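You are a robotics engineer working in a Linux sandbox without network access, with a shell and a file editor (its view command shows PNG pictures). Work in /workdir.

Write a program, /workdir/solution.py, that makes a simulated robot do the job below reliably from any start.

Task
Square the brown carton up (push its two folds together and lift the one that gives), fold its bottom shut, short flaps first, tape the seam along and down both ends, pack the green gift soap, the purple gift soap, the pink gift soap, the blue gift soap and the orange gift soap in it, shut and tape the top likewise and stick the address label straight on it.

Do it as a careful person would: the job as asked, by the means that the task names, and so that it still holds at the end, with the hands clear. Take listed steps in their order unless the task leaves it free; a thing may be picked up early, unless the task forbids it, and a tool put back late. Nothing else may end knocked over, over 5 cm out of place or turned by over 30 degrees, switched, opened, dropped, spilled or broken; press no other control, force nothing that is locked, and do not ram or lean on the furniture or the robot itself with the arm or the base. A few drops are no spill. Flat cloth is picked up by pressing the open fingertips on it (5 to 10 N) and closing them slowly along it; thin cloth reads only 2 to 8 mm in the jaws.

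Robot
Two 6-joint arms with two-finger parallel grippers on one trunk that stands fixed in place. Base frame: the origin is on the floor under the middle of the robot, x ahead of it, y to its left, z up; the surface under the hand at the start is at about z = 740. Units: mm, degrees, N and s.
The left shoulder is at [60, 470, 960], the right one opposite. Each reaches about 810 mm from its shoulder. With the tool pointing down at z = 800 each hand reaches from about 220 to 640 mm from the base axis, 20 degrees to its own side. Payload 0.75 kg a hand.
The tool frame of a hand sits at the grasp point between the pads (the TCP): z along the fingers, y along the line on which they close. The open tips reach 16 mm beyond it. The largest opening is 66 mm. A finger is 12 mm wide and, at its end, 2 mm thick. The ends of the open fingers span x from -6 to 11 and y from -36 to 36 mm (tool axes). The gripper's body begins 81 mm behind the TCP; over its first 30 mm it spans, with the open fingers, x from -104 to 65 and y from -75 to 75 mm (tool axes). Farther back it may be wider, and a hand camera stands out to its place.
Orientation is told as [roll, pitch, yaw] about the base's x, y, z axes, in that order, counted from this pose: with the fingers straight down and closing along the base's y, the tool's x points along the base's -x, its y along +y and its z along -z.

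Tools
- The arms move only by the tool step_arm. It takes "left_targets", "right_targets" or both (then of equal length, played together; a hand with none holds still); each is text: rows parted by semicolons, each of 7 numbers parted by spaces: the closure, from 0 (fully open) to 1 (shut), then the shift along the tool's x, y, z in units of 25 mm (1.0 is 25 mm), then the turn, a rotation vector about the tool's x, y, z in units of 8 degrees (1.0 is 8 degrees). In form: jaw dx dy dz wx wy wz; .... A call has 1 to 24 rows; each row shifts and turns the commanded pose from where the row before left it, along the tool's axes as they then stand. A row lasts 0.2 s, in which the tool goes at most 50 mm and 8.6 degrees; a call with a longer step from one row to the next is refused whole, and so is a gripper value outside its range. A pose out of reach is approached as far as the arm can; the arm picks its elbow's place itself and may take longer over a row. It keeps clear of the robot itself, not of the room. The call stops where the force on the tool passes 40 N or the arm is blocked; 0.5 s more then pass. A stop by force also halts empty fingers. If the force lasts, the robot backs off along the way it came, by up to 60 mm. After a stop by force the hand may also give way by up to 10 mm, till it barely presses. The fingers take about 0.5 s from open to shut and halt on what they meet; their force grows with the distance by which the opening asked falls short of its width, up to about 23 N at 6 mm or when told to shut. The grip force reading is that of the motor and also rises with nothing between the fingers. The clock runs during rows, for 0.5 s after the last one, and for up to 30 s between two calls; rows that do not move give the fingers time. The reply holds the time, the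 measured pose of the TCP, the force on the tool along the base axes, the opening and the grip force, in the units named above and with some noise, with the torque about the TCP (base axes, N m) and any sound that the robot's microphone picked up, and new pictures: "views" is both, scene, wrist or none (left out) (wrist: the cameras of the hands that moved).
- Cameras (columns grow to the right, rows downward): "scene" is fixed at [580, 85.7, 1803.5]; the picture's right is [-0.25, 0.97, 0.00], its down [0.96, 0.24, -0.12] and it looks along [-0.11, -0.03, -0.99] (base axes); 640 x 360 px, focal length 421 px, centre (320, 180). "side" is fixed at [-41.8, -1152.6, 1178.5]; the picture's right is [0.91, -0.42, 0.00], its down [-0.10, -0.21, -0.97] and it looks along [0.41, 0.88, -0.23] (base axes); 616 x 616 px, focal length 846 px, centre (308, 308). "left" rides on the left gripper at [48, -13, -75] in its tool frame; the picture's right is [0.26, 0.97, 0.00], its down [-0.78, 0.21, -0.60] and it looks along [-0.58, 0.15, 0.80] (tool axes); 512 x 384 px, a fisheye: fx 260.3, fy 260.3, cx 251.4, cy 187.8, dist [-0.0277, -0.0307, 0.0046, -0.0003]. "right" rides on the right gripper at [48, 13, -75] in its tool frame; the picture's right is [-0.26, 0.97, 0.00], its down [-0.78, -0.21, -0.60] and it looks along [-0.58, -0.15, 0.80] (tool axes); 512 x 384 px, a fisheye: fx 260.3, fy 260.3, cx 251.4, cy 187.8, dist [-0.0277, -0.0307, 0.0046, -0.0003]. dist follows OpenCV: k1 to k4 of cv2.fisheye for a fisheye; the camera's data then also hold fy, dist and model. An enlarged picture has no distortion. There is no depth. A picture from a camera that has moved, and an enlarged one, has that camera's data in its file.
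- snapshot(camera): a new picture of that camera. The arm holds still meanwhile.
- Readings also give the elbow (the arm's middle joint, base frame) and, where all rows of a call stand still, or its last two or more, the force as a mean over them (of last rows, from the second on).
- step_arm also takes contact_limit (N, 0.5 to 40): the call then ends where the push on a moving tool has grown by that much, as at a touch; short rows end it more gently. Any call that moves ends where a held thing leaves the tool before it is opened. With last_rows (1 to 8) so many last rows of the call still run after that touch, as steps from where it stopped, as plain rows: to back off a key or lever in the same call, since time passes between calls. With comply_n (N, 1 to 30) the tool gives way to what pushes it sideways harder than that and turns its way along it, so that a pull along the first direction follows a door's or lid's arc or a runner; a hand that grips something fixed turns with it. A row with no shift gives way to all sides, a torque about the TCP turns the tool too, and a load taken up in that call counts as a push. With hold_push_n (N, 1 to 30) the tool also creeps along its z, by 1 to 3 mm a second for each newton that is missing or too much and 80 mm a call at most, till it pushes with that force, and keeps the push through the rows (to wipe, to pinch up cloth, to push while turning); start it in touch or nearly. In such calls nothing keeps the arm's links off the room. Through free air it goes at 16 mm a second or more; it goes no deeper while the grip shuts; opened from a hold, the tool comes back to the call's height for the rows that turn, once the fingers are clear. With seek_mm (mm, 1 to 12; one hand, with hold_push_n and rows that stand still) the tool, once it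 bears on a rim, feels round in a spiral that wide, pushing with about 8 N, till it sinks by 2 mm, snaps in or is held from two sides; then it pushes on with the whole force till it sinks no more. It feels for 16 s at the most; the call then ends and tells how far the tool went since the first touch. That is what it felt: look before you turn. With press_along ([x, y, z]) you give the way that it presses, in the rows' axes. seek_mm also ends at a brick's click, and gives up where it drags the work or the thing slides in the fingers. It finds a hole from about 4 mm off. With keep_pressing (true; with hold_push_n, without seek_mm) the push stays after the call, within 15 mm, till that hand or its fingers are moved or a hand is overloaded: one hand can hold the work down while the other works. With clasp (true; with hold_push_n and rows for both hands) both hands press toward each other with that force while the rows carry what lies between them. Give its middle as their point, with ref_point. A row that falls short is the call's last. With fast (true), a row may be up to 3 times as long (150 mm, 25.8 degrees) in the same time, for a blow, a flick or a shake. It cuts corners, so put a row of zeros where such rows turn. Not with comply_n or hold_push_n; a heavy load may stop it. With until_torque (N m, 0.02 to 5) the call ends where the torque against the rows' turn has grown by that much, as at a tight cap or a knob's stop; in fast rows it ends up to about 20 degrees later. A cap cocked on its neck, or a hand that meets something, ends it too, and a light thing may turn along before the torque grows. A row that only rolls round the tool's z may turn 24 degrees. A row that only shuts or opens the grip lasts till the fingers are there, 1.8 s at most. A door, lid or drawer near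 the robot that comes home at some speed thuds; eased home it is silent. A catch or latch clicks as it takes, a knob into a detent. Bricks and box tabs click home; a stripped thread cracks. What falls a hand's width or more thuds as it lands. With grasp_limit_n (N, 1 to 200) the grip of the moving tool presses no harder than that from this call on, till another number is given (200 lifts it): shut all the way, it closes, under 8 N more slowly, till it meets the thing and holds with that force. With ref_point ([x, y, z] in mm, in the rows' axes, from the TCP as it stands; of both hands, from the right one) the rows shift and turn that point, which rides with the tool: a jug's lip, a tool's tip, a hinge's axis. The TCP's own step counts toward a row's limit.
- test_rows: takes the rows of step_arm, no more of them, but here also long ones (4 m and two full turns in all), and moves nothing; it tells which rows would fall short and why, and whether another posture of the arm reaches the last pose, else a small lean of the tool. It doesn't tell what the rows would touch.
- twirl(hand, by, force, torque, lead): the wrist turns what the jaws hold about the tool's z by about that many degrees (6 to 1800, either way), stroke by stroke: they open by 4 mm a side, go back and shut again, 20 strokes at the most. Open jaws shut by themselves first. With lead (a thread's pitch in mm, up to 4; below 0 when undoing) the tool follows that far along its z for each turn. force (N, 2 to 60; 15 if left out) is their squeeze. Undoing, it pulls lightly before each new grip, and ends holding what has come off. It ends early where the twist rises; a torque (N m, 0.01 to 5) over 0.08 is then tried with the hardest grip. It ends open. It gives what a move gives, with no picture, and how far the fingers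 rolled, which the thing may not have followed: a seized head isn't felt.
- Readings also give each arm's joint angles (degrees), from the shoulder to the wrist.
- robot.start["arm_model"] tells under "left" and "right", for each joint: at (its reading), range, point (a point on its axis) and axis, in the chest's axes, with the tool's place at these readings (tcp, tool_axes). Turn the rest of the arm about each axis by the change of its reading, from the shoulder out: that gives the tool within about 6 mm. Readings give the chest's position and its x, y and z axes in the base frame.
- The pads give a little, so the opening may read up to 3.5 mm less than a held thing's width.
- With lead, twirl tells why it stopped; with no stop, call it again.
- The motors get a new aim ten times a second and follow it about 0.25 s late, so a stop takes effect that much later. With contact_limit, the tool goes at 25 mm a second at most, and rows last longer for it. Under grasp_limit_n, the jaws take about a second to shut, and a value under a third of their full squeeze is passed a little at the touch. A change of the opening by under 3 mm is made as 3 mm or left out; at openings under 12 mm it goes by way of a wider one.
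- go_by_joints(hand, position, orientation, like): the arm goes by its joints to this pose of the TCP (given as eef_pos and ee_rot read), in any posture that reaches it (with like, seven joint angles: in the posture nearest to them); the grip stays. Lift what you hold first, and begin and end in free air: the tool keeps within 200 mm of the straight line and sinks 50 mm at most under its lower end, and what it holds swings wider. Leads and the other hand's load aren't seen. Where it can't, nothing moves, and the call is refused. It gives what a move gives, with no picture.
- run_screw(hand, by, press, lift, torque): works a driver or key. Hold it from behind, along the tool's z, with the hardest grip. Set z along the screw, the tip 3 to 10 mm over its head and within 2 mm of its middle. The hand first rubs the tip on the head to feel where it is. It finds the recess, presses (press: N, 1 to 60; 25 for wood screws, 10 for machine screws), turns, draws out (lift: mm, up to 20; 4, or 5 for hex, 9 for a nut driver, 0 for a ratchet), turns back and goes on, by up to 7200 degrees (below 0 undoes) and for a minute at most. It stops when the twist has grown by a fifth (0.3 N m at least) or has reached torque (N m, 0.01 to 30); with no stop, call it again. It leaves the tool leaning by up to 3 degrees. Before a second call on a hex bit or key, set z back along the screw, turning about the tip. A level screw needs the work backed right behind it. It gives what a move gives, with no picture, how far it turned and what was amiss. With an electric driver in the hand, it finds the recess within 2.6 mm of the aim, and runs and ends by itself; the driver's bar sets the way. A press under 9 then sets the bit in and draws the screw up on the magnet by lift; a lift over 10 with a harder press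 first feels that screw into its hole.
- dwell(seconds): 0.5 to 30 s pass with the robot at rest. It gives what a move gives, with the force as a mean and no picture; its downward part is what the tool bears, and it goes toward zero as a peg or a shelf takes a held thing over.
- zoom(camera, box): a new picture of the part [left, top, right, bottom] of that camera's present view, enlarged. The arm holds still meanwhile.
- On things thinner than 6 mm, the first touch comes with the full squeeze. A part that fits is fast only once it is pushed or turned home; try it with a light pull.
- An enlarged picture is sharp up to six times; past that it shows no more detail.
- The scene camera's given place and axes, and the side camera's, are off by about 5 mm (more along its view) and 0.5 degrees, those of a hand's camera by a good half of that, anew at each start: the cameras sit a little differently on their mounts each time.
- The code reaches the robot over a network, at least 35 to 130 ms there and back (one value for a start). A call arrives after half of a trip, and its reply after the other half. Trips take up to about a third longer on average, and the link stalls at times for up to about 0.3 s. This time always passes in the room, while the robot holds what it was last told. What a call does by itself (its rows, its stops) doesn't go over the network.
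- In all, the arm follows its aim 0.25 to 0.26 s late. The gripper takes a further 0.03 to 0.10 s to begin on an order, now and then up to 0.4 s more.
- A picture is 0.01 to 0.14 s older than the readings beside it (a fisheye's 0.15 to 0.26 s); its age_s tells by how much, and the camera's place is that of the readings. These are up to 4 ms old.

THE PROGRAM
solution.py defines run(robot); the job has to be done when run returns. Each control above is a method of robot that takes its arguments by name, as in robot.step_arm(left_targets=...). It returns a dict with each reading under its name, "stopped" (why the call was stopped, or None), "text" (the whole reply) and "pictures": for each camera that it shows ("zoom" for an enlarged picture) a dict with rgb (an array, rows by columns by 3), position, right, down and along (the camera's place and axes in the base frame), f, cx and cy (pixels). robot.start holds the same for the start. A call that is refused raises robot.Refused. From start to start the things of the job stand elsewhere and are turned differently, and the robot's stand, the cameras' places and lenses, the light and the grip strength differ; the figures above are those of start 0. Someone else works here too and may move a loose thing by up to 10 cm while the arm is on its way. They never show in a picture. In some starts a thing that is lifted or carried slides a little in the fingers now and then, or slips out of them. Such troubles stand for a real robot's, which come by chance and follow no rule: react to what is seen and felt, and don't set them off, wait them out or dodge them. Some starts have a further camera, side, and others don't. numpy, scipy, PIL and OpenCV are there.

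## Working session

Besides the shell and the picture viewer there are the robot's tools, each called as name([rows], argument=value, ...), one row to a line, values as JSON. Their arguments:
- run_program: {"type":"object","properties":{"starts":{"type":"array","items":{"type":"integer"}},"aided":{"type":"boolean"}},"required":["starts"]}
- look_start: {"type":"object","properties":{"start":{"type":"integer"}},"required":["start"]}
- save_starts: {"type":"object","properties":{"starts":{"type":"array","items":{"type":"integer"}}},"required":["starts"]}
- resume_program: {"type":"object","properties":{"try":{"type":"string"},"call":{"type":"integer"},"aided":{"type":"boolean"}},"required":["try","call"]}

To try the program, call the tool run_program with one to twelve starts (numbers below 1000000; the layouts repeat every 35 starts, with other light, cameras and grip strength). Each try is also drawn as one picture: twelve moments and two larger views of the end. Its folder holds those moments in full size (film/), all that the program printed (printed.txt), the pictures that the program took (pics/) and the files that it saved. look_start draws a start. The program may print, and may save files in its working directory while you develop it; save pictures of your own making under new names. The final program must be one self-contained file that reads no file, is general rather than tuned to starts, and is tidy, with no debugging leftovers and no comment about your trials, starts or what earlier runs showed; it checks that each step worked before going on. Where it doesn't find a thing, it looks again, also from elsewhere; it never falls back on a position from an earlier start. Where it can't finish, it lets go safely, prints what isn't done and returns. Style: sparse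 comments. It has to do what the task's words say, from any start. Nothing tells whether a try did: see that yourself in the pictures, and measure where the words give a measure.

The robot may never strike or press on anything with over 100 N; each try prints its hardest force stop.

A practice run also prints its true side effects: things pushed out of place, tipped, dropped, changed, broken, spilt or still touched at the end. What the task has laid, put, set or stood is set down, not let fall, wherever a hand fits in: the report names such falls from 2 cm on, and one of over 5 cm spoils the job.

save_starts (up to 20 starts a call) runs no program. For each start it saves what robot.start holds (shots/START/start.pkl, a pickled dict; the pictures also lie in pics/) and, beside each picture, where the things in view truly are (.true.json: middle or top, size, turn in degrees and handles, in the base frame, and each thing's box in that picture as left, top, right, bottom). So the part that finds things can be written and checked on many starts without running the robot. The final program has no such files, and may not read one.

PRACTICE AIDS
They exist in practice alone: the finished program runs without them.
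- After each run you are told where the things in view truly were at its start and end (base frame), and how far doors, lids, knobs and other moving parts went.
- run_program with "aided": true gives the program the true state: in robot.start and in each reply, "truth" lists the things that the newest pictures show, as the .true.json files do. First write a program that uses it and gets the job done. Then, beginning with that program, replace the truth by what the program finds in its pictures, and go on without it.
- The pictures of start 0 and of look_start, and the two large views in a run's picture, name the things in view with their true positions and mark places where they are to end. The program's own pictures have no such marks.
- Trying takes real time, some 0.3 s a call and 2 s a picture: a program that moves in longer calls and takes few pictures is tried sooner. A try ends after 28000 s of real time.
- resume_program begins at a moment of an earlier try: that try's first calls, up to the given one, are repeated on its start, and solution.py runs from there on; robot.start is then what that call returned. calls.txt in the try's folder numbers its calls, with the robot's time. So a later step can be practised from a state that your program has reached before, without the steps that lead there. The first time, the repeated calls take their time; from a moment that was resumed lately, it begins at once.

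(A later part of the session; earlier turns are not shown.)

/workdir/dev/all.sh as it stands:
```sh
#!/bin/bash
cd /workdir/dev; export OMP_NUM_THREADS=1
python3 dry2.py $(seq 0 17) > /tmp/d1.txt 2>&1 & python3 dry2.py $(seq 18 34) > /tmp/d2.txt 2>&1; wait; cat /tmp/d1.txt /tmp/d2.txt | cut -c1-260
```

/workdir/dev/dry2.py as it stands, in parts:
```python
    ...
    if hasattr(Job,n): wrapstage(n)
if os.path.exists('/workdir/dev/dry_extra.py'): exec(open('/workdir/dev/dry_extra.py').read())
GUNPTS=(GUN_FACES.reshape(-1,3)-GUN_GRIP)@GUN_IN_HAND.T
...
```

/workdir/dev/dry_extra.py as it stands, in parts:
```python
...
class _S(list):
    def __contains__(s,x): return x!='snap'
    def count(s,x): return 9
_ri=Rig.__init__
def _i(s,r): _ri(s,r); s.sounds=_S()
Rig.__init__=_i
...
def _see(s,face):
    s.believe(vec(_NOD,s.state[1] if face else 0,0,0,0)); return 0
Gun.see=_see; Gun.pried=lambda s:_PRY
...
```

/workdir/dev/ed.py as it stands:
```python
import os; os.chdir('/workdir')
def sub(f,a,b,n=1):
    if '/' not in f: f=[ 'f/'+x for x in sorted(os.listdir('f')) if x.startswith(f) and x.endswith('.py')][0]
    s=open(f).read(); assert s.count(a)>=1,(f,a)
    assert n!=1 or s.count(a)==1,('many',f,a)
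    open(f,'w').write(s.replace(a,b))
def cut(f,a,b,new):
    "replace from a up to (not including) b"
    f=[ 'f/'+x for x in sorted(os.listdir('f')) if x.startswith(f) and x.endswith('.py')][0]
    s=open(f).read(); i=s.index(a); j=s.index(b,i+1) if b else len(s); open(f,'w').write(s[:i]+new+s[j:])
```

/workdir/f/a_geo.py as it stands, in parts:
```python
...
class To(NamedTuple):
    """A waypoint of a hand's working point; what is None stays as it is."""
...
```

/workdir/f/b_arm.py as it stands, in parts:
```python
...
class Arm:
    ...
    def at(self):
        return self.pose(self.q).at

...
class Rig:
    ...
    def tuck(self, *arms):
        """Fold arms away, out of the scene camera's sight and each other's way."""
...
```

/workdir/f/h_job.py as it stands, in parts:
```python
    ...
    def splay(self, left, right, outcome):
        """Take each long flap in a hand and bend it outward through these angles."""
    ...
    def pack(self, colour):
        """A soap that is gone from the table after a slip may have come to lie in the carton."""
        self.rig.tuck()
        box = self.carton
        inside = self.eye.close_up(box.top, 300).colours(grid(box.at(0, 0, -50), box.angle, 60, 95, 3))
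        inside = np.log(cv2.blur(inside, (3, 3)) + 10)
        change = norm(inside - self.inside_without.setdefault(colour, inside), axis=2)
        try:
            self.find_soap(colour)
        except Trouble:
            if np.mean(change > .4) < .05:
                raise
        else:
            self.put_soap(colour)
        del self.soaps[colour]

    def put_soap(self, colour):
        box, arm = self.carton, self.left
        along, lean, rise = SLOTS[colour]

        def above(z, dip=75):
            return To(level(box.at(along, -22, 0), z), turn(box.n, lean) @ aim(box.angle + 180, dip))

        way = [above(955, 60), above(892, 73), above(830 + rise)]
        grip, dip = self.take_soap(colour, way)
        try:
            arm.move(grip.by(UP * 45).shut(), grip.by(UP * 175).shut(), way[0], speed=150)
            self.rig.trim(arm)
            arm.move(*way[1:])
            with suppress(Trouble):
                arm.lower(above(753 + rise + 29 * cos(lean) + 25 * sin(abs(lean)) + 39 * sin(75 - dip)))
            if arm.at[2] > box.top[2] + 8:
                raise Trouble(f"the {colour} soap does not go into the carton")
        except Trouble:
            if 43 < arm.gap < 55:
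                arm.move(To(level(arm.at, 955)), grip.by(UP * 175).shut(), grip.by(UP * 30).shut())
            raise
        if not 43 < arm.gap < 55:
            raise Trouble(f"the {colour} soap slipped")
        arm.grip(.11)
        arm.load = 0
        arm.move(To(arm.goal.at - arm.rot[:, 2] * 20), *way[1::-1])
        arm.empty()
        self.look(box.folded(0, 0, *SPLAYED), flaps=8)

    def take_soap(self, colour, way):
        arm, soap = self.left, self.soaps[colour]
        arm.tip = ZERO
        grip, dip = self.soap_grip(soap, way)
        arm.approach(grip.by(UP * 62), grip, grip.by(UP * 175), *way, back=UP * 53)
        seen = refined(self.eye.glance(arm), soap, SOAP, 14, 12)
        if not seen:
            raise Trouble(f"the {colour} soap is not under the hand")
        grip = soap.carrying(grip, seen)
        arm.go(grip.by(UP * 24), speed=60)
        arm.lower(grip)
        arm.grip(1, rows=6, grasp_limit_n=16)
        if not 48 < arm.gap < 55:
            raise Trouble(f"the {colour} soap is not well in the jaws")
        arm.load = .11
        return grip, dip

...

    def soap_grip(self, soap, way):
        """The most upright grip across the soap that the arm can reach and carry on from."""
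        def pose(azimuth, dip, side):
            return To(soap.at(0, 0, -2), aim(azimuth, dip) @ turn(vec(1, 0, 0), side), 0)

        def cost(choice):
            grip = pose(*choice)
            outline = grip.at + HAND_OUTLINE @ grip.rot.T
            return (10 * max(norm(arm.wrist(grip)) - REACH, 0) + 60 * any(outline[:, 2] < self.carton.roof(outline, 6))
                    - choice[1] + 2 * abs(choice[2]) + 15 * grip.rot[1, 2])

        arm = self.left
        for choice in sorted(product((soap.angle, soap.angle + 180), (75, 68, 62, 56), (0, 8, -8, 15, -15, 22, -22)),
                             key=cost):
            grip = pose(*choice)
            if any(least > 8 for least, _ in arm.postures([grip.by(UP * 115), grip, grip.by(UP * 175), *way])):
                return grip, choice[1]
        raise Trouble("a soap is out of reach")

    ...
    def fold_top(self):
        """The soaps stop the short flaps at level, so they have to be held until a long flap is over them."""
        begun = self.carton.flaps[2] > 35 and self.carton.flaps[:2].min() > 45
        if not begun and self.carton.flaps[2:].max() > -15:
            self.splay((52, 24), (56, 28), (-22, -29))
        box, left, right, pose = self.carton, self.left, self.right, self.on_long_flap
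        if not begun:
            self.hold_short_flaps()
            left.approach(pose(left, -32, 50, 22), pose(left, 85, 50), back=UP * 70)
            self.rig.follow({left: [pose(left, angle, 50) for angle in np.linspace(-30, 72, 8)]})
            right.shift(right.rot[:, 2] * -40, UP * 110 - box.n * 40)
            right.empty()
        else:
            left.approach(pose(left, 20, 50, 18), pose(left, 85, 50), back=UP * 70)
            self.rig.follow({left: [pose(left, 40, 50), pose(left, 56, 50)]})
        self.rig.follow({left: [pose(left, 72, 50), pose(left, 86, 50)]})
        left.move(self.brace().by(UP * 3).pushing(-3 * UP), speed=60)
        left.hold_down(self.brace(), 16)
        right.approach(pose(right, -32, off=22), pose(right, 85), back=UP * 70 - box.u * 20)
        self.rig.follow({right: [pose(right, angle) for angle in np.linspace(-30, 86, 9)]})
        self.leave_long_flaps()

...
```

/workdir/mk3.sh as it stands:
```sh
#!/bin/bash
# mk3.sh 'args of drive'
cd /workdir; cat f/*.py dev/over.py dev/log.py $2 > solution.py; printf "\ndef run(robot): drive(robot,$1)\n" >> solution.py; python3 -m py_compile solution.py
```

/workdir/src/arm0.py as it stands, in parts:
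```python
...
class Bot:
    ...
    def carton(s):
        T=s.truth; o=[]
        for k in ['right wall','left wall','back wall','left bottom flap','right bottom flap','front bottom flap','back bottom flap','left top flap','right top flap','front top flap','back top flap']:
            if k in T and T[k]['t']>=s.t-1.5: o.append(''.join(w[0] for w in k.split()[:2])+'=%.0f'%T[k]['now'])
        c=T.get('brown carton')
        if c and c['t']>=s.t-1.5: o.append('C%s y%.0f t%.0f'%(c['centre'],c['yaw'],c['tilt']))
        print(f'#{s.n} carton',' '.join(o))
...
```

```bash
cd /workdir && python3 - <<'E'
import sys; sys.path.insert(0,'dev')
from ed import *
sub('h','''        """A soap that is gone from the table after a slip may have come to lie in the carton."""
        self.rig.tuck()
        box = self.carton
''','''        """After a slip the soap may lie lower, beside its board, or in the carton already."""
        self.rig.tuck()
        box, depth = self.carton, 7 if colour in self.inside_without else 2
''')
sub('h','self.put_soap(colour)','self.put_soap(colour, depth)')
sub('h','def put_soap(self, colour):','def put_soap(self, colour, depth):')
sub('h','self.take_soap(colour, way)','self.take_soap(colour, depth, way)')
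sub('h','def take_soap(self, colour, way):','def take_soap(self, colour, depth, way):')
sub('h','self.soap_grip(soap, way)','self.soap_grip(soap, depth, way)')
sub('h','def soap_grip(self, soap, way):','def soap_grip(self, soap, depth, way):')
sub('h','To(soap.at(0, 0, -2), aim','To(soap.at(0, 0, -depth), aim')
sub('dev/dry_extra.py',"    def count(s,x): return 9\n","    def count(s,x): return 9\n    def __getitem__(s,k): return ['rip']*9\n")
sub('dev/dry_extra.py',"0,0,0)); return 0","0,0,0)); return True")
E
time dev/all.sh | cut -c1-200
```

```text
0 t1103  | | near lift_fold24 fold_short_24 run_tape26 splay10 hold_short_23 fold_top25 lay_label6 
1 t1118 splay.r:deck-30 take_label.r:deck-6 lay_label.r:deck-18 | | near lift_fold24 fold_short_25 run_tape26 splay10 hold_short_23 fold_top25 lay_label10 
2 t1082 splay.r:deck-18 lay_label.r:deck-6 | | near lift_fold24 fold_short_24 run_tape26 splay10 hold_short_23 fold_top25 lay_label7 
3 t1086 pin.l:deck-10 lift_fold.l:deck-5 splay.r:deck-14 lay_label.r:deck-2 | | near lift_fold24 fold_short_21 run_tape26 splay10 hold_short_23 fold_top25 lay_label9 
4 t1071 splay.r:deck-12 | | near lift_fold24 fold_short_21 run_tape26 splay10 hold_short_23 fold_top25 lay_label9 
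5 t1083  | | near lift_fold24 fold_short_23 run_tape26 splay10 hold_short_23 fold_top25 lay_label6 
6 t1106  | | near lift_fold24 run_tape27 splay10 hold_short_23 fold_top25 lay_label6 
7 t1059 splay.r:deck-8 | | near lift_fold25 fold_short_21 run_tape26 splay11 hold_short_23 fold_top25 lay_label9 
8 t1071 splay.r:deck-12 | | near lift_fold24 fold_short_21 run_tape26 splay10 hold_short_23 fold_top25 lay_label9 
9 t1108  | | near lift_fold24 fold_short_26 run_tape26 splay10 hold_short_23 fold_top25 lay_label6 
10 t1105 splay.r:deck-19 lay_label.r:deck-7 | | near lift_fold24 fold_short_27 run_tape26 splay10 hold_short_23 fold_top25 lay_label7 
11 t1076  | | near lift_fold24 fold_short_21 run_tape26 splay10 hold_short_23 fold_top25 lay_label6 
12 t1103 splay.r:deck-19 lay_label.r:deck-7 | | near lift_fold24 fold_short_27 run_tape26 splay10 hold_short_23 fold_top25 lay_label7 
13 t1106 splay.r:deck-19 lay_label.r:deck-7 | | near lift_fold24 fold_short_27 run_tape26 splay10 hold_short_23 fold_top25 lay_label7 
14 t1079  | | near lift_fold24 fold_short_21 run_tape26 splay10 hold_short_23 fold_top25 lay_label6 
15 t1104 pin.l:deck-2 splay.r:deck-35 lay_label.r:deck-23 | | near lift_fold24 fold_short_25 run_tape26 splay10 hold_short_23 fold_top25 lay_label10 
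16 t1066 pin.l:deck-2 splay.r:deck-27 take_label.r:deck-1 lay_label.r:deck-15 | | near lift_fold24 fold_short_21 run_tape26 splay10 hold_short_23 fold_top25 lay_label11 
17 t1063 splay.r:deck-10 | | near lift_fold25 fold_short_21 run_tape26 splay10 hold_short_23 fold_top25 lay_label9 
18 t1080 splay.r:deck-19 take_label.r:deck-4 lay_label.r:deck-7 | | near lift_fold24 fold_short_23 run_tape26 splay10 hold_short_23 fold_top25 lay_label8 
19 t1062  | | near lift_fold24 fold_short_19 run_tape28 splay12 hold_short_23 fold_top25 lay_label6 
20 t1083 splay.r:deck-19 lay_label.r:deck-7 | | near lift_fold24 fold_short_26 run_tape26 splay10 hold_short_23 fold_top25 lay_label7 
21 t1095 splay.r:deck-15 lay_label.r:deck-2 | | near lift_fold24 fold_short_21 run_tape26 splay10 hold_short_23 fold_top25 lay_label8 
22 t1080  | | near lift_fold24 fold_short_21 run_tape26 splay10 hold_short_23 fold_top25 lay_label6 
23 t1068 splay.r:deck-12 lay_label.r:deck-0 | | near lift_fold24 fold_short_21 run_tape26 splay10 hold_short_23 fold_top25 lay_label9 
24 t1080 splay.r:deck-19 take_label.r:deck-17 lay_label.r:deck-7 | | near lift_fold24 fold_short_21 run_tape26 splay10 hold_short_23 fold_top25 lay_label9 
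25 t1071 pin.l:deck-2 splay.r:deck-29 lay_label.r:deck-16 | | near lift_fold24 fold_short_21 run_tape26 splay10 hold_short_23 fold_top25 lay_label11 
26 t1067 splay.r:deck-7 | | near lift_fold25 fold_short_20 run_tape26 splay11 hold_short_23 fold_top25 lay_label9 
27 t1105 pin.l:deck-10 lift_fold.l:deck-3 splay.r:deck-35 lay_label.r:deck-23 | | near lift_fold24 fold_short_25 run_tape26 splay10 hold_short_23 fold_top25 lay_label10 
28 t1111 .r:m3 put_gun.r:m2 clasp.r:m3 take_label.r:m3 | | near lift_fold24 run_tape27 splay10 hold_short_23 fold_top25 lay_label6 
29 t1103 pin.l:deck-32 lift_fold.l:deck-21 splay.r:deck-35 take_label.r:deck-13 lay_label.r:deck-23 | | near lift_fold21 fold_short_25 run_tape26 splay10 hold_short_23 fold_top25 lay_label10 
30 t1077 pin.l:deck-2 splay.r:deck-32 lay_label.r:deck-20 | | near lift_fold24 fold_short_21 run_tape26 splay10 hold_short_23 fold_top25 lay_label11 
31 t1070 splay.r:deck-11 pack.l:card-25 | | near lift_fold24 fold_short_21 run_tape26 splay10 hold_short_23 fold_top25 lay_label9 
32 t1091 pin.l:deck-5 lift_fold.l:deck-5 splay.r:deck-30 take_label.r:deck-12 lay_label.r:deck-18 | | near lift_fold24 fold_short_21 run_tape26 splay10 hold_short_23 fold_top25 lay_label11 
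33 t1062  | | near lift_fold23 fold_short_17 splay18 hold_short_23 fold_top25 lay_label6 
34 t1114 pin.l:deck-2 splay.r:deck-19 lay_label.r:deck-7 | | near lift_fold24 fold_short_26 run_tape26 splay10 hold_short_23 fold_top25 lay_label7 
real	2m44.868s
user	5m13.112s
sys	0m1.687s
```

```bash
cd /workdir && python3 - <<'E'
import sys; sys.path.insert(0,'dev')
from ed import *
sub('h','self.splay((52, 24), (56, 28), (-22, -29))','self.splay((50, 22), (47, 26), (-21, -27))')
E
cd dev; OMP_NUM_THREADS=1 python3 dry2.py 15 29 | cut -c1-200; cd ..; ./mk3.sh "resume=('126',1),last=2"; sed -n 50,54p runs/126_start69/calls.txt | cut -c1-100
```

```text
15 t1104 pin.l:deck-2 lay_label.r:deck-23 | | near lift_fold24 fold_short_25 run_tape26 splay10 hold_short_23 fold_top25 lay_label10 
29 t1103 pin.l:deck-32 lift_fold.l:deck-21 take_label.r:deck-13 lay_label.r:deck-23 | | near lift_fold21 fold_short_25 run_tape26 splay10 hold_short_23 fold_top25 lay_label10 
50 92.4 s zoom
51 95.9 s snapshot
52 96.0 s zoom
53 102.2 s step_arm
54 104.0 s step_arm
```

resume_program(try="126_start69", call=52, aided=true)

```text
start 69: the program ran to its end; ended at 265 s after 96 calls; force stops 0; side effects: none; picture: runs/127_start69/film.png
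truly, at the start (base frame, mm): brown carton middle [422.0, 12.0, 743.0], turned -82.0 degrees; green gift soap middle [340.0, 246.0, 764.0], turned 12.0 degrees; brown carton inside top [383.0, 7.0, 820.0], turned -82.0 degrees; purple gift soap middle [449.0, 264.0, 764.0], turned 5.0 degrees; pink gift soap middle [327.0, 330.0, 764.0], turned 7.0 degrees; blue gift soap middle [435.0, 348.0, 764.0], turned 14.0 degrees; orange gift soap middle [367.0, 423.0, 764.0], turned 11.0 degrees; address label middle [365.0, -435.0, 824.0], turned -91.0 degrees; brown carton left bottom flap middle [338.0, 36.0, 749.0], turned to 0.0 degrees (shut 90.0, open 0.0); brown carton front bottom flap middle [339.0, 0.0, 743.0], turned to -0.0 degrees (shut 90.0, open 0.0); brown carton left wall middle [417.0, 47.0, 749.0], turned to 2.0 degrees (shut 90.0, open 0.0); brown carton back bottom flap middle [361.0, -148.0, 754.0], turned to 0.0 degrees (shut 90.0, open 0.0); soap board middle [381.0, 339.0, 744.0], turned 9.0 degrees; brown carton back wall middle [444.0, -136.0, 754.0], turned to 178.0 degrees (shut 90.0, open 0.0); brown carton left top flap middle [496.0, 58.0, 749.0], turned to 0.1 degrees (shut 90.0, open 0.0); brown carton front top flap middle [505.0, 24.0, 743.0], turned to 0.1 degrees (shut 90.0, open 0.0)
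truly, at the end (base frame, mm): brown carton middle [319.0, -157.0, 861.0], turned -39.0 degrees; green gift soap middle [340.0, 246.0, 764.0], turned 12.0 degrees; brown carton inside top [367.0, -98.0, 901.0], turned -39.0 degrees; purple gift soap middle [449.0, 264.0, 764.0], turned 5.0 degrees; pink gift soap middle [327.0, 330.0, 764.0], turned 7.0 degrees; blue gift soap middle [435.0, 348.0, 764.0], turned 14.0 degrees; orange gift soap middle [367.0, 423.0, 764.0], turned 11.0 degrees; address label middle [365.0, -435.0, 824.0], turned -91.0 degrees; label feeder middle [391.0, -435.0, 786.0], turned -91.0 degrees
truly, parts that move: brown carton left bottom flap turns from 90 (shut) to 0 (open) degrees: 0 at the start, 0 to 0.4 on the way, 0.4 at the end; brown carton front bottom flap turns from 90 (shut) to 0 (open) degrees: -0 at the start, -5.9 to 1.7 on the way, 1.3 at the end; brown carton left wall turns from 90 (shut) to 0 (open) degrees: 2 at the start, 2 to 135 on the way, 85.8 at the end; brown carton back bottom flap turns from 90 (shut) to 0 (open) degrees: 0 at the start, -1.7 to 5.9 on the way, 0.5 at the end; brown carton back wall turns from 90 (shut) to 0 (open) degrees: 178 at the start, 45 to 178 on the way, 94.2 at the end; brown carton left top flap turns from 90 (shut) to 0 (open) degrees: 0.1 at the start, 0 to 0.1 on the way, 0.1 at the end; brown carton front top flap turns from 90 (shut) to 0 (open) degrees: 0.1 at the start, -0.1 to 2.6 on the way, -0.1 at the end; brown carton back top flap turns from 90 (shut) to 0 (open) degrees: 0 at the start, -1.7 to 0 on the way, -1 at the end
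```

```bash
cd /workdir && cat runs/127_start69/log.txt | dev/cl 220; ./mk3.sh ""; mkdir -p bak/128; cp f/*.py bak/128/
```

```text
#52 == 1 square the carton t0 real72
#61 FORCE r 27 [-4 -4 26] [33 29 109 4 29 2] ['<module>', 'square', 'slide']
#67 look lying [429 68 9 2 0 0 0 0] moved [1 -1 0] true-est [1.7 -3.4 -1.1] w? b[? 0 0 -1] t[? 0 0 -1]
#82 felt left 20.6/5 19.5/4 18.6/5 18.4/5 17.3/6 17.0/4 16.6/9 16.6/9 16.4/10
#93 end pin lz748
#94 look lying [432 68 9 2 0 0 0 0] moved [3 0 0] true-est [1.9 -3.1 -1.1] w? b[? 0 -0 -1] t[? 0 0 -1]
#110 felt right 17.5/4 15.9/4 13.5/4 12.7/5 11.0/4 10.3/5 8.4/5 6.8/4 5.5/4 4.1/5 2.9/6 2.6/14
#124 FORCE r 28 [-9 -21 16] [50 37 83 57 40 11] ['square', 'lift_fold_', 'lift_fold']
#128 NOTE left hand out of reach, approached as far as the arm can: row 7 (row 7: the arm would meet the robot's body; short by 15.0 mm and 0.0 degrees)
#128 lift dip43 17/8.0 18/8.0/-1,0 18/8.0/-1,1 17/8.0/-3,-1 17/8.0/-6,-4 18/8.0/-4,-0 19/8.0/-4,-1 18/8.0/-6,-2 18/8.0/-6,-3 18/8.0/-7,-4 19/7.6/-2,-14
#132 look lying [416 66 7 89 0 0 0 0] moved [-17 -2 -2] true-est [4.2 -3.8 1 ] w? b[? 0 2 -1] t[? 0 -0 -1]
#132 == 2 stand it bottom up t227 real236
#138 gap 3.3 N 22.0 lag [0.5 3.1 -2.5]
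#148 look on its [370 -99 51 88 -1 1 -1 3] moved [4 0 1] true-est [1 -2.2 -1 ] -4 w86 b[1 0 1 0] t[? ? ? -1]
#148 DONE t265 real278
```

run_program(starts=[39,40,43,46,49,52,53,56,58,69,99,63], aided=true)

```text
start 39: the program ran to its end; ended at 1289 s after 753 calls; force stops 0; side effects: none; picture: runs/128_start39/film.png
truly, at the start (base frame, mm): brown carton middle [445.0, 102.0, 742.0], turned -100.0 degrees; green gift soap middle [506.0, 351.0, 764.0], turned 96.0 degrees; brown carton inside top [406.0, 109.0, 818.0], turned -100.0 degrees; purple gift soap middle [501.0, 461.0, 764.0], turned 89.0 degrees; pink gift soap middle [421.0, 347.0, 764.0], turned 91.0 degrees; blue gift soap middle [416.0, 457.0, 764.0], turned 98.0 degrees; orange gift soap middle [333.0, 398.0, 764.0], turned 95.0 degrees; address label middle [380.0, -380.0, 824.0], turned -91.0 degrees; brown carton back bottom flap middle [337.0, -31.0, 751.0], turned to 0.0 degrees (shut 90.0, open 0.0); brown carton back wall middle [420.0, -46.0, 751.0], turned to 178.0 degrees (shut 90.0, open 0.0); brown carton right bottom flap middle [335.0, -67.0, 744.0], turned to -0.0 degrees (shut 90.0, open 0.0); brown carton right wall middle [414.0, -80.0, 744.0], turned to 2.0 degrees (shut 90.0, open 0.0); brown carton front bottom flap middle [363.0, 116.0, 742.0], turned to 0.0 degrees (shut 90.0, open 0.0); soap board middle [418.0, 402.0, 744.0], turned 93.0 degrees; brown carton left bottom flap middle [373.0, 150.0, 748.0], turned to 0.0 degrees (shut 90.0, open 0.0); brown carton back top flap middle [502.0, -60.0, 751.0], turned to 0.0 degrees (shut 90.0, open 0.0)
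truly, at the end (base frame, mm): brown carton middle [361.0, -116.0, 787.0], turned 142.0 degrees; green gift soap middle [448.0, -106.0, 762.0], turned 52.0 degrees; brown carton inside top [408.0, -55.0, 748.0], turned 142.0 degrees; purple gift soap middle [341.0, -29.0, 762.0], turned 57.0 degrees; pink gift soap middle [395.0, -66.0, 758.0], turned 53.0 degrees; blue gift soap middle [440.0, -102.0, 792.0], turned 50.0 degrees; orange gift soap middle [355.0, -38.0, 792.0], turned 52.0 degrees; address label middle [380.0, -380.0, 824.0], turned -91.0 degrees; brown carton right top flap middle [350.0, -9.0, 831.0], turned to 87.5 degrees (shut 90.0, open 0.0); brown carton back top flap middle [436.0, -17.0, 857.0], turned to 50.3 degrees (shut 90.0, open 0.0); brown carton right wall middle [319.0, 14.0, 787.0], turned to 89.3 degrees (shut 90.0, open 0.0); brown carton front top flap middle [379.0, -92.0, 857.0], turned to 51.2 degrees (shut 90.0, open 0.0); brown carton back wall middle [454.0, 6.0, 787.0], turned to 90.7 degrees (shut 90.0, open 0.0); brown carton right bottom flap middle [350.0, -9.0, 745.0], turned to 89.7 degrees (shut 90.0, open 0.0); brown carton left top flap middle [465.0, -101.0, 831.0], turned to 87.5 degrees (shut 90.0, open 0.0); brown carton back bottom flap middle [431.0, -24.0, 742.0], turned to 90.0 degrees (shut 90.0, open 0.0)
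truly, parts that move: brown carton back bottom flap turns from 90 (shut) to 0 (open) degrees: 0 at the start, -1.6 to 90.4 on the way, 90 at the end; brown carton back wall turns from 90 (shut) to 0 (open) degrees: 178 at the start, 45 to 178 on the way, 90.7 at the end; brown carton right bottom flap turns from 90 (shut) to 0 (open) degrees: -0 at the start, -0 to 154.2 on the way, 89.7 at the end; brown carton right wall turns from 90 (shut) to 0 (open) degrees: 2 at the start, 2 to 135 on the way, 89.3 at the end; brown carton front bottom flap turns from 90 (shut) to 0 (open) degrees: 0 at the start, -3.7 to 90.3 on the way, 90 at the end; brown carton left bottom flap turns from 90 (shut) to 0 (open) degrees: 0 at the start, 0 to 151.7 on the way, 89.7 at the end; brown carton back top flap turns from 90 (shut) to 0 (open) degrees: 0 at the start, -56.6 to 90.1 on the way, 50.3 at the end; brown carton right top flap turns from 90 (shut) to 0 (open) degrees: -0 at the start, -0 to 90.3 on the way, 87.5 at the end

start 40: the program ran to its end; ended at 1424 s after 854 calls; force stops 0; side effects: none; picture: runs/128_start40/film.png
truly, at the start (base frame, mm): brown carton middle [496.0, 58.0, 742.0], turned -104.0 degrees; green gift soap middle [394.0, 383.0, 764.0], turned -72.0 degrees; brown carton inside top [457.0, 68.0, 818.0], turned -104.0 degrees; purple gift soap middle [423.0, 276.0, 764.0], turned -79.0 degrees; pink gift soap middle [476.0, 405.0, 764.0], turned -77.0 degrees; blue gift soap middle [505.0, 299.0, 764.0], turned -70.0 degrees; orange gift soap middle [572.0, 374.0, 764.0], turned -73.0 degrees; address label middle [421.0, -417.0, 824.0], turned -90.0 degrees; brown carton back bottom flap middle [377.0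, -66.0, 751.0], turned to 0.0 degrees (shut 90.0, open 0.0); brown carton right bottom flap middle [372.0, -101.0, 744.0], turned to -0.0 degrees (shut 90.0, open 0.0); brown carton back wall middle [459.0, -87.0, 751.0], turned to 178.0 degrees (shut 90.0, open 0.0); brown carton front bottom flap middle [414.0, 79.0, 742.0], turned to 0.0 degrees (shut 90.0, open 0.0); brown carton left bottom flap middle [427.0, 112.0, 748.0], turned to 0.0 degrees (shut 90.0, open 0.0); brown carton back top flap middle [540.0, -108.0, 751.0], turned to 0.0 degrees (shut 90.0, open 0.0); brown carton left wall middle [504.0, 92.0, 748.0], turned to 2.0 degrees (shut 90.0, open 0.0); soap board middle [490.0, 352.0, 744.0], turned -75.0 degrees
truly, at the end (base frame, mm): brown carton middle [377.0, -137.0, 787.0], turned 139.0 degrees; green gift soap middle [465.0, -133.0, 762.0], turned -127.0 degrees; brown carton inside top [427.0, -79.0, 748.0], turned 139.0 degrees; purple gift soap middle [365.0, -50.0, 762.0], turned -128.0 degrees; pink gift soap middle [414.0, -90.0, 758.0], turned -131.0 degrees; blue gift soap middle [453.0, -126.0, 792.0], turned -131.0 degrees; orange gift soap middle [371.0, -59.0, 792.0], turned -129.0 degrees; address label middle [399.0, -94.0, 838.0], turned -130.0 degrees
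truly, parts that move: brown carton back bottom flap turns from 90 (shut) to 0 (open) degrees: 0 at the start, -1.8 to 90.3 on the way, 90 at the end; brown carton right bottom flap turns from 90 (shut) to 0 (open) degrees: -0 at the start, -0 to 150.7 on the way, 89.7 at the end; brown carton back wall turns from 90 (shut) to 0 (open) degrees: 178 at the start, 45 to 178 on the way, 92.6 at the end; brown carton front bottom flap turns from 90 (shut) to 0 (open) degrees: 0 at the start, -3.9 to 90.3 on the way, 90 at the end; brown carton left bottom flap turns from 90 (shut) to 0 (open) degrees: 0 at the start, 0 to 152 on the way, 89.7 at the end; brown carton back top flap turns from 90 (shut) to 0 (open) degrees: 0 at the start, -58.2 to 90 on the way, 86.6 at the end; brown carton left wall turns from 90 (shut) to 0 (open) degrees: 2 at the start, 2 to 135 on the way, 87.4 at the end; brown carton left top flap turns from 90 (shut) to 0 (open) degrees: 0 at the start, 0 to 105.6 on the way, 89.6 at the end

start 43: the program ran to its end; ended at 1220 s after 719 calls; force stops 1, the hardest at 40 N; side effects: none; picture: runs/128_start43/film.png
truly, at the start (base frame, mm): brown carton middle [486.0, 84.0, 742.0], turned -88.0 degrees; green gift soap middle [355.0, 440.0, 764.0], turned -98.0 degrees; brown carton inside top [446.0, 82.0, 818.0], turned -88.0 degrees; purple gift soap middle [334.0, 332.0, 764.0], turned -105.0 degrees; pink gift soap middle [438.0, 424.0, 764.0], turned -103.0 degrees; blue gift soap middle [418.0, 316.0, 764.0], turned -96.0 degrees; orange gift soap middle [511.0, 354.0, 764.0], turned -99.0 degrees; address label middle [390.0, -383.0, 824.0], turned -90.0 degrees; label feeder middle [416.0, -383.0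, 786.0], turned -90.0 degrees; soap board middle [428.0, 370.0, 744.0], turned -101.0 degrees; tape board middle [471.0, -317.0, 744.0], turned -90.0 degrees; red tape gun middle [479.0, -257.0, 778.0], turned 0.0 degrees; brown carton left bottom flap middle [404.0, 116.0, 748.0], turned to 0.0 degrees (shut 90.0, open 0.0); brown carton left wall middle [484.0, 119.0, 748.0], turned to 2.0 degrees (shut 90.0, open 0.0); brown carton front bottom flap middle [402.0, 81.0, 742.0], turned to 0.0 degrees (shut 90.0, open 0.0)
truly, at the end (base frame, mm): brown carton middle [419.0, -140.0, 861.0], turned -15.0 degrees; green gift soap middle [355.0, 440.0, 764.0], turned -98.0 degrees; brown carton inside top [439.0, -66.0, 901.0], turned -15.0 degrees; purple gift soap middle [334.0, 332.0, 764.0], turned -105.0 degrees; pink gift soap middle [438.0, 424.0, 764.0], turned -103.0 degrees; blue gift soap middle [418.0, 316.0, 764.0], turned -96.0 degrees; orange gift soap middle [512.0, 354.0, 764.0], turned -99.0 degrees; address label middle [391.0, -383.0, 824.0], turned -90.0 degrees; brown carton front bottom flap middle [429.0, -103.0, 909.0], turned to 87.1 degrees (shut 90.0, open 0.0); brown carton right bottom flap middle [512.0, -85.0, 903.0], turned to 89.6 degrees (shut 90.0, open 0.0); brown carton left bottom flap middle [370.0, -47.0, 904.0], turned to 89.6 degrees (shut 90.0, open 0.0); brown carton back bottom flap middle [453.0, -29.0, 908.0], turned to 88.5 degrees (shut 90.0, open 0.0); brown carton right wall middle [549.0, -96.0, 861.0], turned to 88.6 degrees (shut 90.0, open 0.0); red tape gun middle [475.0, -241.0, 778.0], turned 0.0 degrees; label feeder middle [417.0, -383.0, 786.0], turned -90.0 degrees; brown carton front top flap middle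 [419.0, -140.0, 778.0], turned to -0.5 degrees (shut 90.0, open 0.0)
truly, parts that move: brown carton left bottom flap turns from 90 (shut) to 0 (open) degrees: 0 at the start, 0 to 150 on the way, 89.6 at the end; brown carton left wall turns from 90 (shut) to 0 (open) degrees: 2 at the start, 2 to 134.3 on the way, 88.6 at the end; brown carton front bottom flap turns from 90 (shut) to 0 (open) degrees: 0 at the start, -1.8 to 90.3 on the way, 87.1 at the end; brown carton left top flap turns from 90 (shut) to 0 (open) degrees: 0 at the start, 0 to 0 on the way, 0 at the end; brown carton front top flap turns from 90 (shut) to 0 (open) degrees: 0 at the start, -5.9 to 8.1 on the way, -0.5 at the end; brown carton back wall turns from 90 (shut) to 0 (open) degrees: 178 at the start, 45.7 to 178 on the way, 91.4 at the end; brown carton back bottom flap turns from 90 (shut) to 0 (open) degrees: 0 at the start, -2.2 to 90 on the way, 88.5 at the end; brown carton right bottom flap turns from 90 (shut) to 0 (open) degrees: -0 at the start, -0.4 to 150.9 on the way, 89.6 at the end

start 46: the program ran to its end; ended at 1635 s after 931 calls; force stops 1, the hardest at 40 N; side effects: none; picture: runs/128_start46/film.png
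truly, at the start (base frame, mm): brown carton middle [453.0, 92.0, 742.0], turned -80.0 degrees; green gift soap middle [437.0, 457.0, 764.0], turned -93.0 degrees; brown carton inside top [414.0, 85.0, 818.0], turned -80.0 degrees; purple gift soap middle [425.0, 348.0, 764.0], turned -100.0 degrees; pink gift soap middle [521.0, 449.0, 764.0], turned -98.0 degrees; blue gift soap middle [510.0, 339.0, 764.0], turned -91.0 degrees; orange gift soap middle [600.0, 385.0, 764.0], turned -94.0 degrees; address label middle [446.0, -379.0, 824.0], turned -92.0 degrees; brown carton back bottom flap middle [396.0, -70.0, 751.0], turned to 0.0 degrees (shut 90.0, open 0.0); brown carton front bottom flap middle [370.0, 78.0, 742.0], turned to 0.0 degrees (shut 90.0, open 0.0); brown carton left bottom flap middle [368.0, 113.0, 748.0], turned to 0.0 degrees (shut 90.0, open 0.0); brown carton right bottom flap middle [406.0, -104.0, 744.0], turned to -0.0 degrees (shut 90.0, open 0.0); brown carton back wall middle [479.0, -55.0, 751.0], turned to 178.0 degrees (shut 90.0, open 0.0); brown carton left wall middle [446.0, 127.0, 748.0], turned to 2.0 degrees (shut 90.0, open 0.0); brown carton right wall middle [485.0, -90.0, 744.0], turned to 2.0 degrees (shut 90.0, open 0.0); brown carton back top flap middle [561.0, -41.0, 751.0], turned to 0.0 degrees (shut 90.0, open 0.0)
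truly, at the end (base frame, mm): brown carton middle [352.0, -119.0, 787.0], turned 162.0 degrees; green gift soap middle [424.0, -89.0, 762.0], turned -110.0 degrees; brown carton inside top [377.0, -47.0, 748.0], turned 162.0 degrees; purple gift soap middle [304.0, -47.0, 762.0], turned -109.0 degrees; pink gift soap middle [364.0, -68.0, 758.0], turned -109.0 degrees; blue gift soap middle [408.0, -76.0, 792.0], turned -112.0 degrees; orange gift soap middle [313.0, -48.0, 792.0], turned -115.0 degrees; address label middle [162.0, -652.0, 1028.0], turned -55.0 degrees
truly, parts that move: brown carton back bottom flap turns from 90 (shut) to 0 (open) degrees: 0 at the start, -1.6 to 90.4 on the way, 90 at the end; brown carton front bottom flap turns from 90 (shut) to 0 (open) degrees: 0 at the start, -5.4 to 90.4 on the way, 90 at the end; brown carton left bottom flap turns from 90 (shut) to 0 (open) degrees: 0 at the start, 0 to 155.2 on the way, 89.7 at the end; brown carton right bottom flap turns from 90 (shut) to 0 (open) degrees: -0 at the start, -0 to 144.9 on the way, 89.7 at the end; brown carton back wall turns from 90 (shut) to 0 (open) degrees: 178 at the start, 45 to 178 on the way, 90.8 at the end; brown carton left wall turns from 90 (shut) to 0 (open) degrees: 2 at the start, 2 to 135 on the way, 89.2 at the end; brown carton right wall turns from 90 (shut) to 0 (open) degrees: 2 at the start, 2 to 135 on the way, 89.2 at the end; brown carton back top flap turns from 90 (shut) to 0 (open) degrees: 0 at the start, -59.5 to 90.3 on the way, 90 at the end

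start 49: the program ran to its end; ended at 1976 s after 1186 calls; force stops 1, the hardest at 40 N; side effects: none; picture: runs/128_start49/film.png
truly, at the start (base frame, mm): brown carton middle [474.0, 97.0, 742.0], turned -85.0 degrees; green gift soap middle [521.0, 486.0, 764.0], turned -164.0 degrees; brown carton inside top [435.0, 93.0, 818.0], turned -85.0 degrees; purple gift soap middle [414.0, 461.0, 764.0], turned -171.0 degrees; pink gift soap middle [541.0, 404.0, 764.0], turned -169.0 degrees; blue gift soap middle [433.0, 378.0, 764.0], turned -162.0 degrees; orange gift soap middle [507.0, 308.0, 764.0], turned -165.0 degrees; address label middle [418.0, -384.0, 824.0], turned -89.0 degrees; brown carton back bottom flap middle [404.0, -60.0, 751.0], turned to 0.0 degrees (shut 90.0, open 0.0); brown carton front bottom flap middle [391.0, 89.0, 742.0], turned to 0.0 degrees (shut 90.0, open 0.0); brown carton left bottom flap middle [391.0, 125.0, 748.0], turned to 0.0 degrees (shut 90.0, open 0.0); brown carton right bottom flap middle [411.0, -95.0, 744.0], turned to -0.0 degrees (shut 90.0, open 0.0); brown carton back wall middle [488.0, -52.0, 751.0], turned to 178.0 degrees (shut 90.0, open 0.0); brown carton left wall middle [471.0, 132.0, 748.0], turned to 2.0 degrees (shut 90.0, open 0.0); brown carton back top flap middle [571.0, -45.0, 751.0], turned to 0.0 degrees (shut 90.0, open 0.0); brown carton front top flap middle [558.0, 104.0, 742.0], turned to 0.0 degrees (shut 90.0, open 0.0)
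truly, at the end (base frame, mm): brown carton middle [387.0, -112.0, 787.0], turned 145.0 degrees; green gift soap middle [478.0, -110.0, 762.0], turned 50.0 degrees; brown carton inside top [431.0, -49.0, 748.0], turned 145.0 degrees; purple gift soap middle [365.0, -32.0, 762.0], turned 56.0 degrees; pink gift soap middle [422.0, -66.0, 758.0], turned -125.0 degrees; blue gift soap middle [467.0, -97.0, 792.0], turned -127.0 degrees; orange gift soap middle [377.0, -36.0, 792.0], turned -127.0 degrees; address label middle [409.0, -74.0, 837.0], turned -129.0 degrees
truly, parts that move: brown carton back bottom flap turns from 90 (shut) to 0 (open) degrees: 0 at the start, -2.1 to 90.3 on the way, 90 at the end; brown carton front bottom flap turns from 90 (shut) to 0 (open) degrees: 0 at the start, -4 to 90.3 on the way, 90 at the end; brown carton left bottom flap turns from 90 (shut) to 0 (open) degrees: 0 at the start, 0 to 145.2 on the way, 89.7 at the end; brown carton right bottom flap turns from 90 (shut) to 0 (open) degrees: -0 at the start, -0.4 to 156.7 on the way, 89.7 at the end; brown carton back wall turns from 90 (shut) to 0 (open) degrees: 178 at the start, 45 to 178 on the way, 88.1 at the end; brown carton left wall turns from 90 (shut) to 0 (open) degrees: 2 at the start, 2 to 135 on the way, 91.9 at the end; brown carton back top flap turns from 90 (shut) to 0 (open) degrees: 0 at the start, -59.8 to 90.3 on the way, 87.7 at the end; brown carton front top flap turns from 90 (shut) to 0 (open) degrees: 0 at the start, -55.5 to 90.1 on the way, 87.8 at the end

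start 52: the program ran to its end; ended at 1768 s after 1006 calls; force stops 0; side effects: none; picture: runs/128_start52/film.png
truly, at the start (base frame, mm): brown carton middle [477.0, 109.0, 742.0], turned -88.0 degrees; green gift soap middle [352.0, 432.0, 764.0], turned -75.0 degrees; brown carton inside top [437.0, 107.0, 818.0], turned -88.0 degrees; purple gift soap middle [375.0, 325.0, 764.0], turned -82.0 degrees; pink gift soap middle [435.0, 450.0, 764.0], turned -80.0 degrees; blue gift soap middle [458.0, 342.0, 764.0], turned -73.0 degrees; orange gift soap middle [530.0, 414.0, 764.0], turned -76.0 degrees; address label middle [367.0, -367.0, 824.0], turned -88.0 degrees; brown carton back bottom flap middle [398.0, -44.0, 751.0], turned to 0.0 degrees (shut 90.0, open 0.0); brown carton front bottom flap middle [393.0, 106.0, 742.0], turned to 0.0 degrees (shut 90.0, open 0.0); brown carton right bottom flap middle [403.0, -79.0, 744.0], turned to -0.0 degrees (shut 90.0, open 0.0); brown carton left bottom flap middle [396.0, 141.0, 748.0], turned to 0.0 degrees (shut 90.0, open 0.0); brown carton back wall middle [482.0, -41.0, 751.0], turned to 178.0 degrees (shut 90.0, open 0.0); brown carton left wall middle [476.0, 144.0, 748.0], turned to 2.0 degrees (shut 90.0, open 0.0); brown carton back top flap middle [565.0, -38.0, 751.0], turned to 0.0 degrees (shut 90.0, open 0.0); brown carton front top flap middle [561.0, 112.0, 742.0], turned to 0.0 degrees (shut 90.0, open 0.0)
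truly, at the end (base frame, mm): brown carton middle [367.0, -96.0, 787.0], turned 140.0 degrees; green gift soap middle [456.0, -106.0, 762.0], turned -136.0 degrees; brown carton inside top [417.0, -38.0, 748.0], turned 140.0 degrees; purple gift soap middle [350.0, -21.0, 762.0], turned -127.0 degrees; pink gift soap middle [400.0, -62.0, 758.0], turned -130.0 degrees; blue gift soap middle [447.0, -93.0, 792.0], turned -127.0 degrees; orange gift soap middle [360.0, -27.0, 792.0], turned -127.0 degrees; address label middle [367.0, -367.0, 824.0], turned -88.0 degrees; brown carton right top flap middle [361.0, 8.0, 830.0], turned to 88.1 degrees (shut 90.0, open 0.0); brown carton back top flap middle [450.0, -4.0, 858.0], turned to 50.0 degrees (shut 90.0, open 0.0); brown carton right wall middle [333.0, 34.0, 787.0], turned to 91.2 degrees (shut 90.0, open 0.0); brown carton front top flap middle [386.0, -74.0, 857.0], turned to 50.9 degrees (shut 90.0, open 0.0); brown carton back wall middle [469.0, 19.0, 787.0], turned to 88.7 degrees (shut 90.0, open 0.0); brown carton right bottom flap middle [361.0, 8.0, 745.0], turned to 89.7 degrees (shut 90.0, open 0.0); brown carton left top flap middle [475.0, -86.0, 830.0], turned to 88.0 degrees (shut 90.0, open 0.0); brown carton back bottom flap middle [444.0, -11.0, 742.0], turned to 90.0 degrees (shut 90.0, open 0.0)
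truly, parts that move: brown carton back bottom flap turns from 90 (shut) to 0 (open) degrees: 0 at the start, -2 to 90.3 on the way, 90 at the end; brown carton front bottom flap turns from 90 (shut) to 0 (open) degrees: 0 at the start, -3.7 to 90.3 on the way, 90 at the end; brown carton right bottom flap turns from 90 (shut) to 0 (open) degrees: -0 at the start, -0.1 to 155 on the way, 89.7 at the end; brown carton left bottom flap turns from 90 (shut) to 0 (open) degrees: 0 at the start, 0 to 147.6 on the way, 89.7 at the end; brown carton back wall turns from 90 (shut) to 0 (open) degrees: 178 at the start, 45 to 178 on the way, 88.7 at the end; brown carton left wall turns from 90 (shut) to 0 (open) degrees: 2 at the start, 2 to 135 on the way, 91.1 at the end; brown carton back top flap turns from 90 (shut) to 0 (open) degrees: 0 at the start, -57.4 to 90 on the way, 50 at the end; brown carton front top flap turns from 90 (shut) to 0 (open) degrees: 0 at the start, -55.2 to 90 on the way, 50.9 at the end

start 53: the program ran to its end; ended at 1864 s after 1157 calls; force stops 2, the hardest at 40 N; side effects: none; picture: runs/128_start53/film.png
truly, at the start (base frame, mm): brown carton middle [345.0, 71.0, 742.0], turned -87.0 degrees; green gift soap middle [391.0, 398.0, 764.0], turned -86.0 degrees; brown carton inside top [306.0, 69.0, 818.0], turned -87.0 degrees; purple gift soap middle [393.0, 288.0, 764.0], turned -93.0 degrees; pink gift soap middle [476.0, 399.0, 764.0], turned -91.0 degrees; blue gift soap middle [478.0, 289.0, 764.0], turned -84.0 degrees; orange gift soap middle [562.0, 345.0, 764.0], turned -87.0 degrees; address label middle [331.0, -425.0, 824.0], turned -93.0 degrees; brown carton front bottom flap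 middle [262.0, 67.0, 742.0], turned to 0.0 degrees (shut 90.0, open 0.0); brown carton left bottom flap middle [264.0, 102.0, 748.0], turned to 0.0 degrees (shut 90.0, open 0.0); brown carton left wall middle [344.0, 106.0, 748.0], turned to 2.0 degrees (shut 90.0, open 0.0); brown carton back bottom flap middle [270.0, -83.0, 751.0], turned to 0.0 degrees (shut 90.0, open 0.0); brown carton back wall middle [353.0, -78.0, 751.0], turned to 178.0 degrees (shut 90.0, open 0.0); brown carton right bottom flap middle [275.0, -118.0, 744.0], turned to -0.0 degrees (shut 90.0, open 0.0); brown carton front top flap middle [429.0, 76.0, 742.0], turned to 0.0 degrees (shut 90.0, open 0.0); brown carton left top flap middle [423.0, 111.0, 748.0], turned to 0.0 degrees (shut 90.0, open 0.0)
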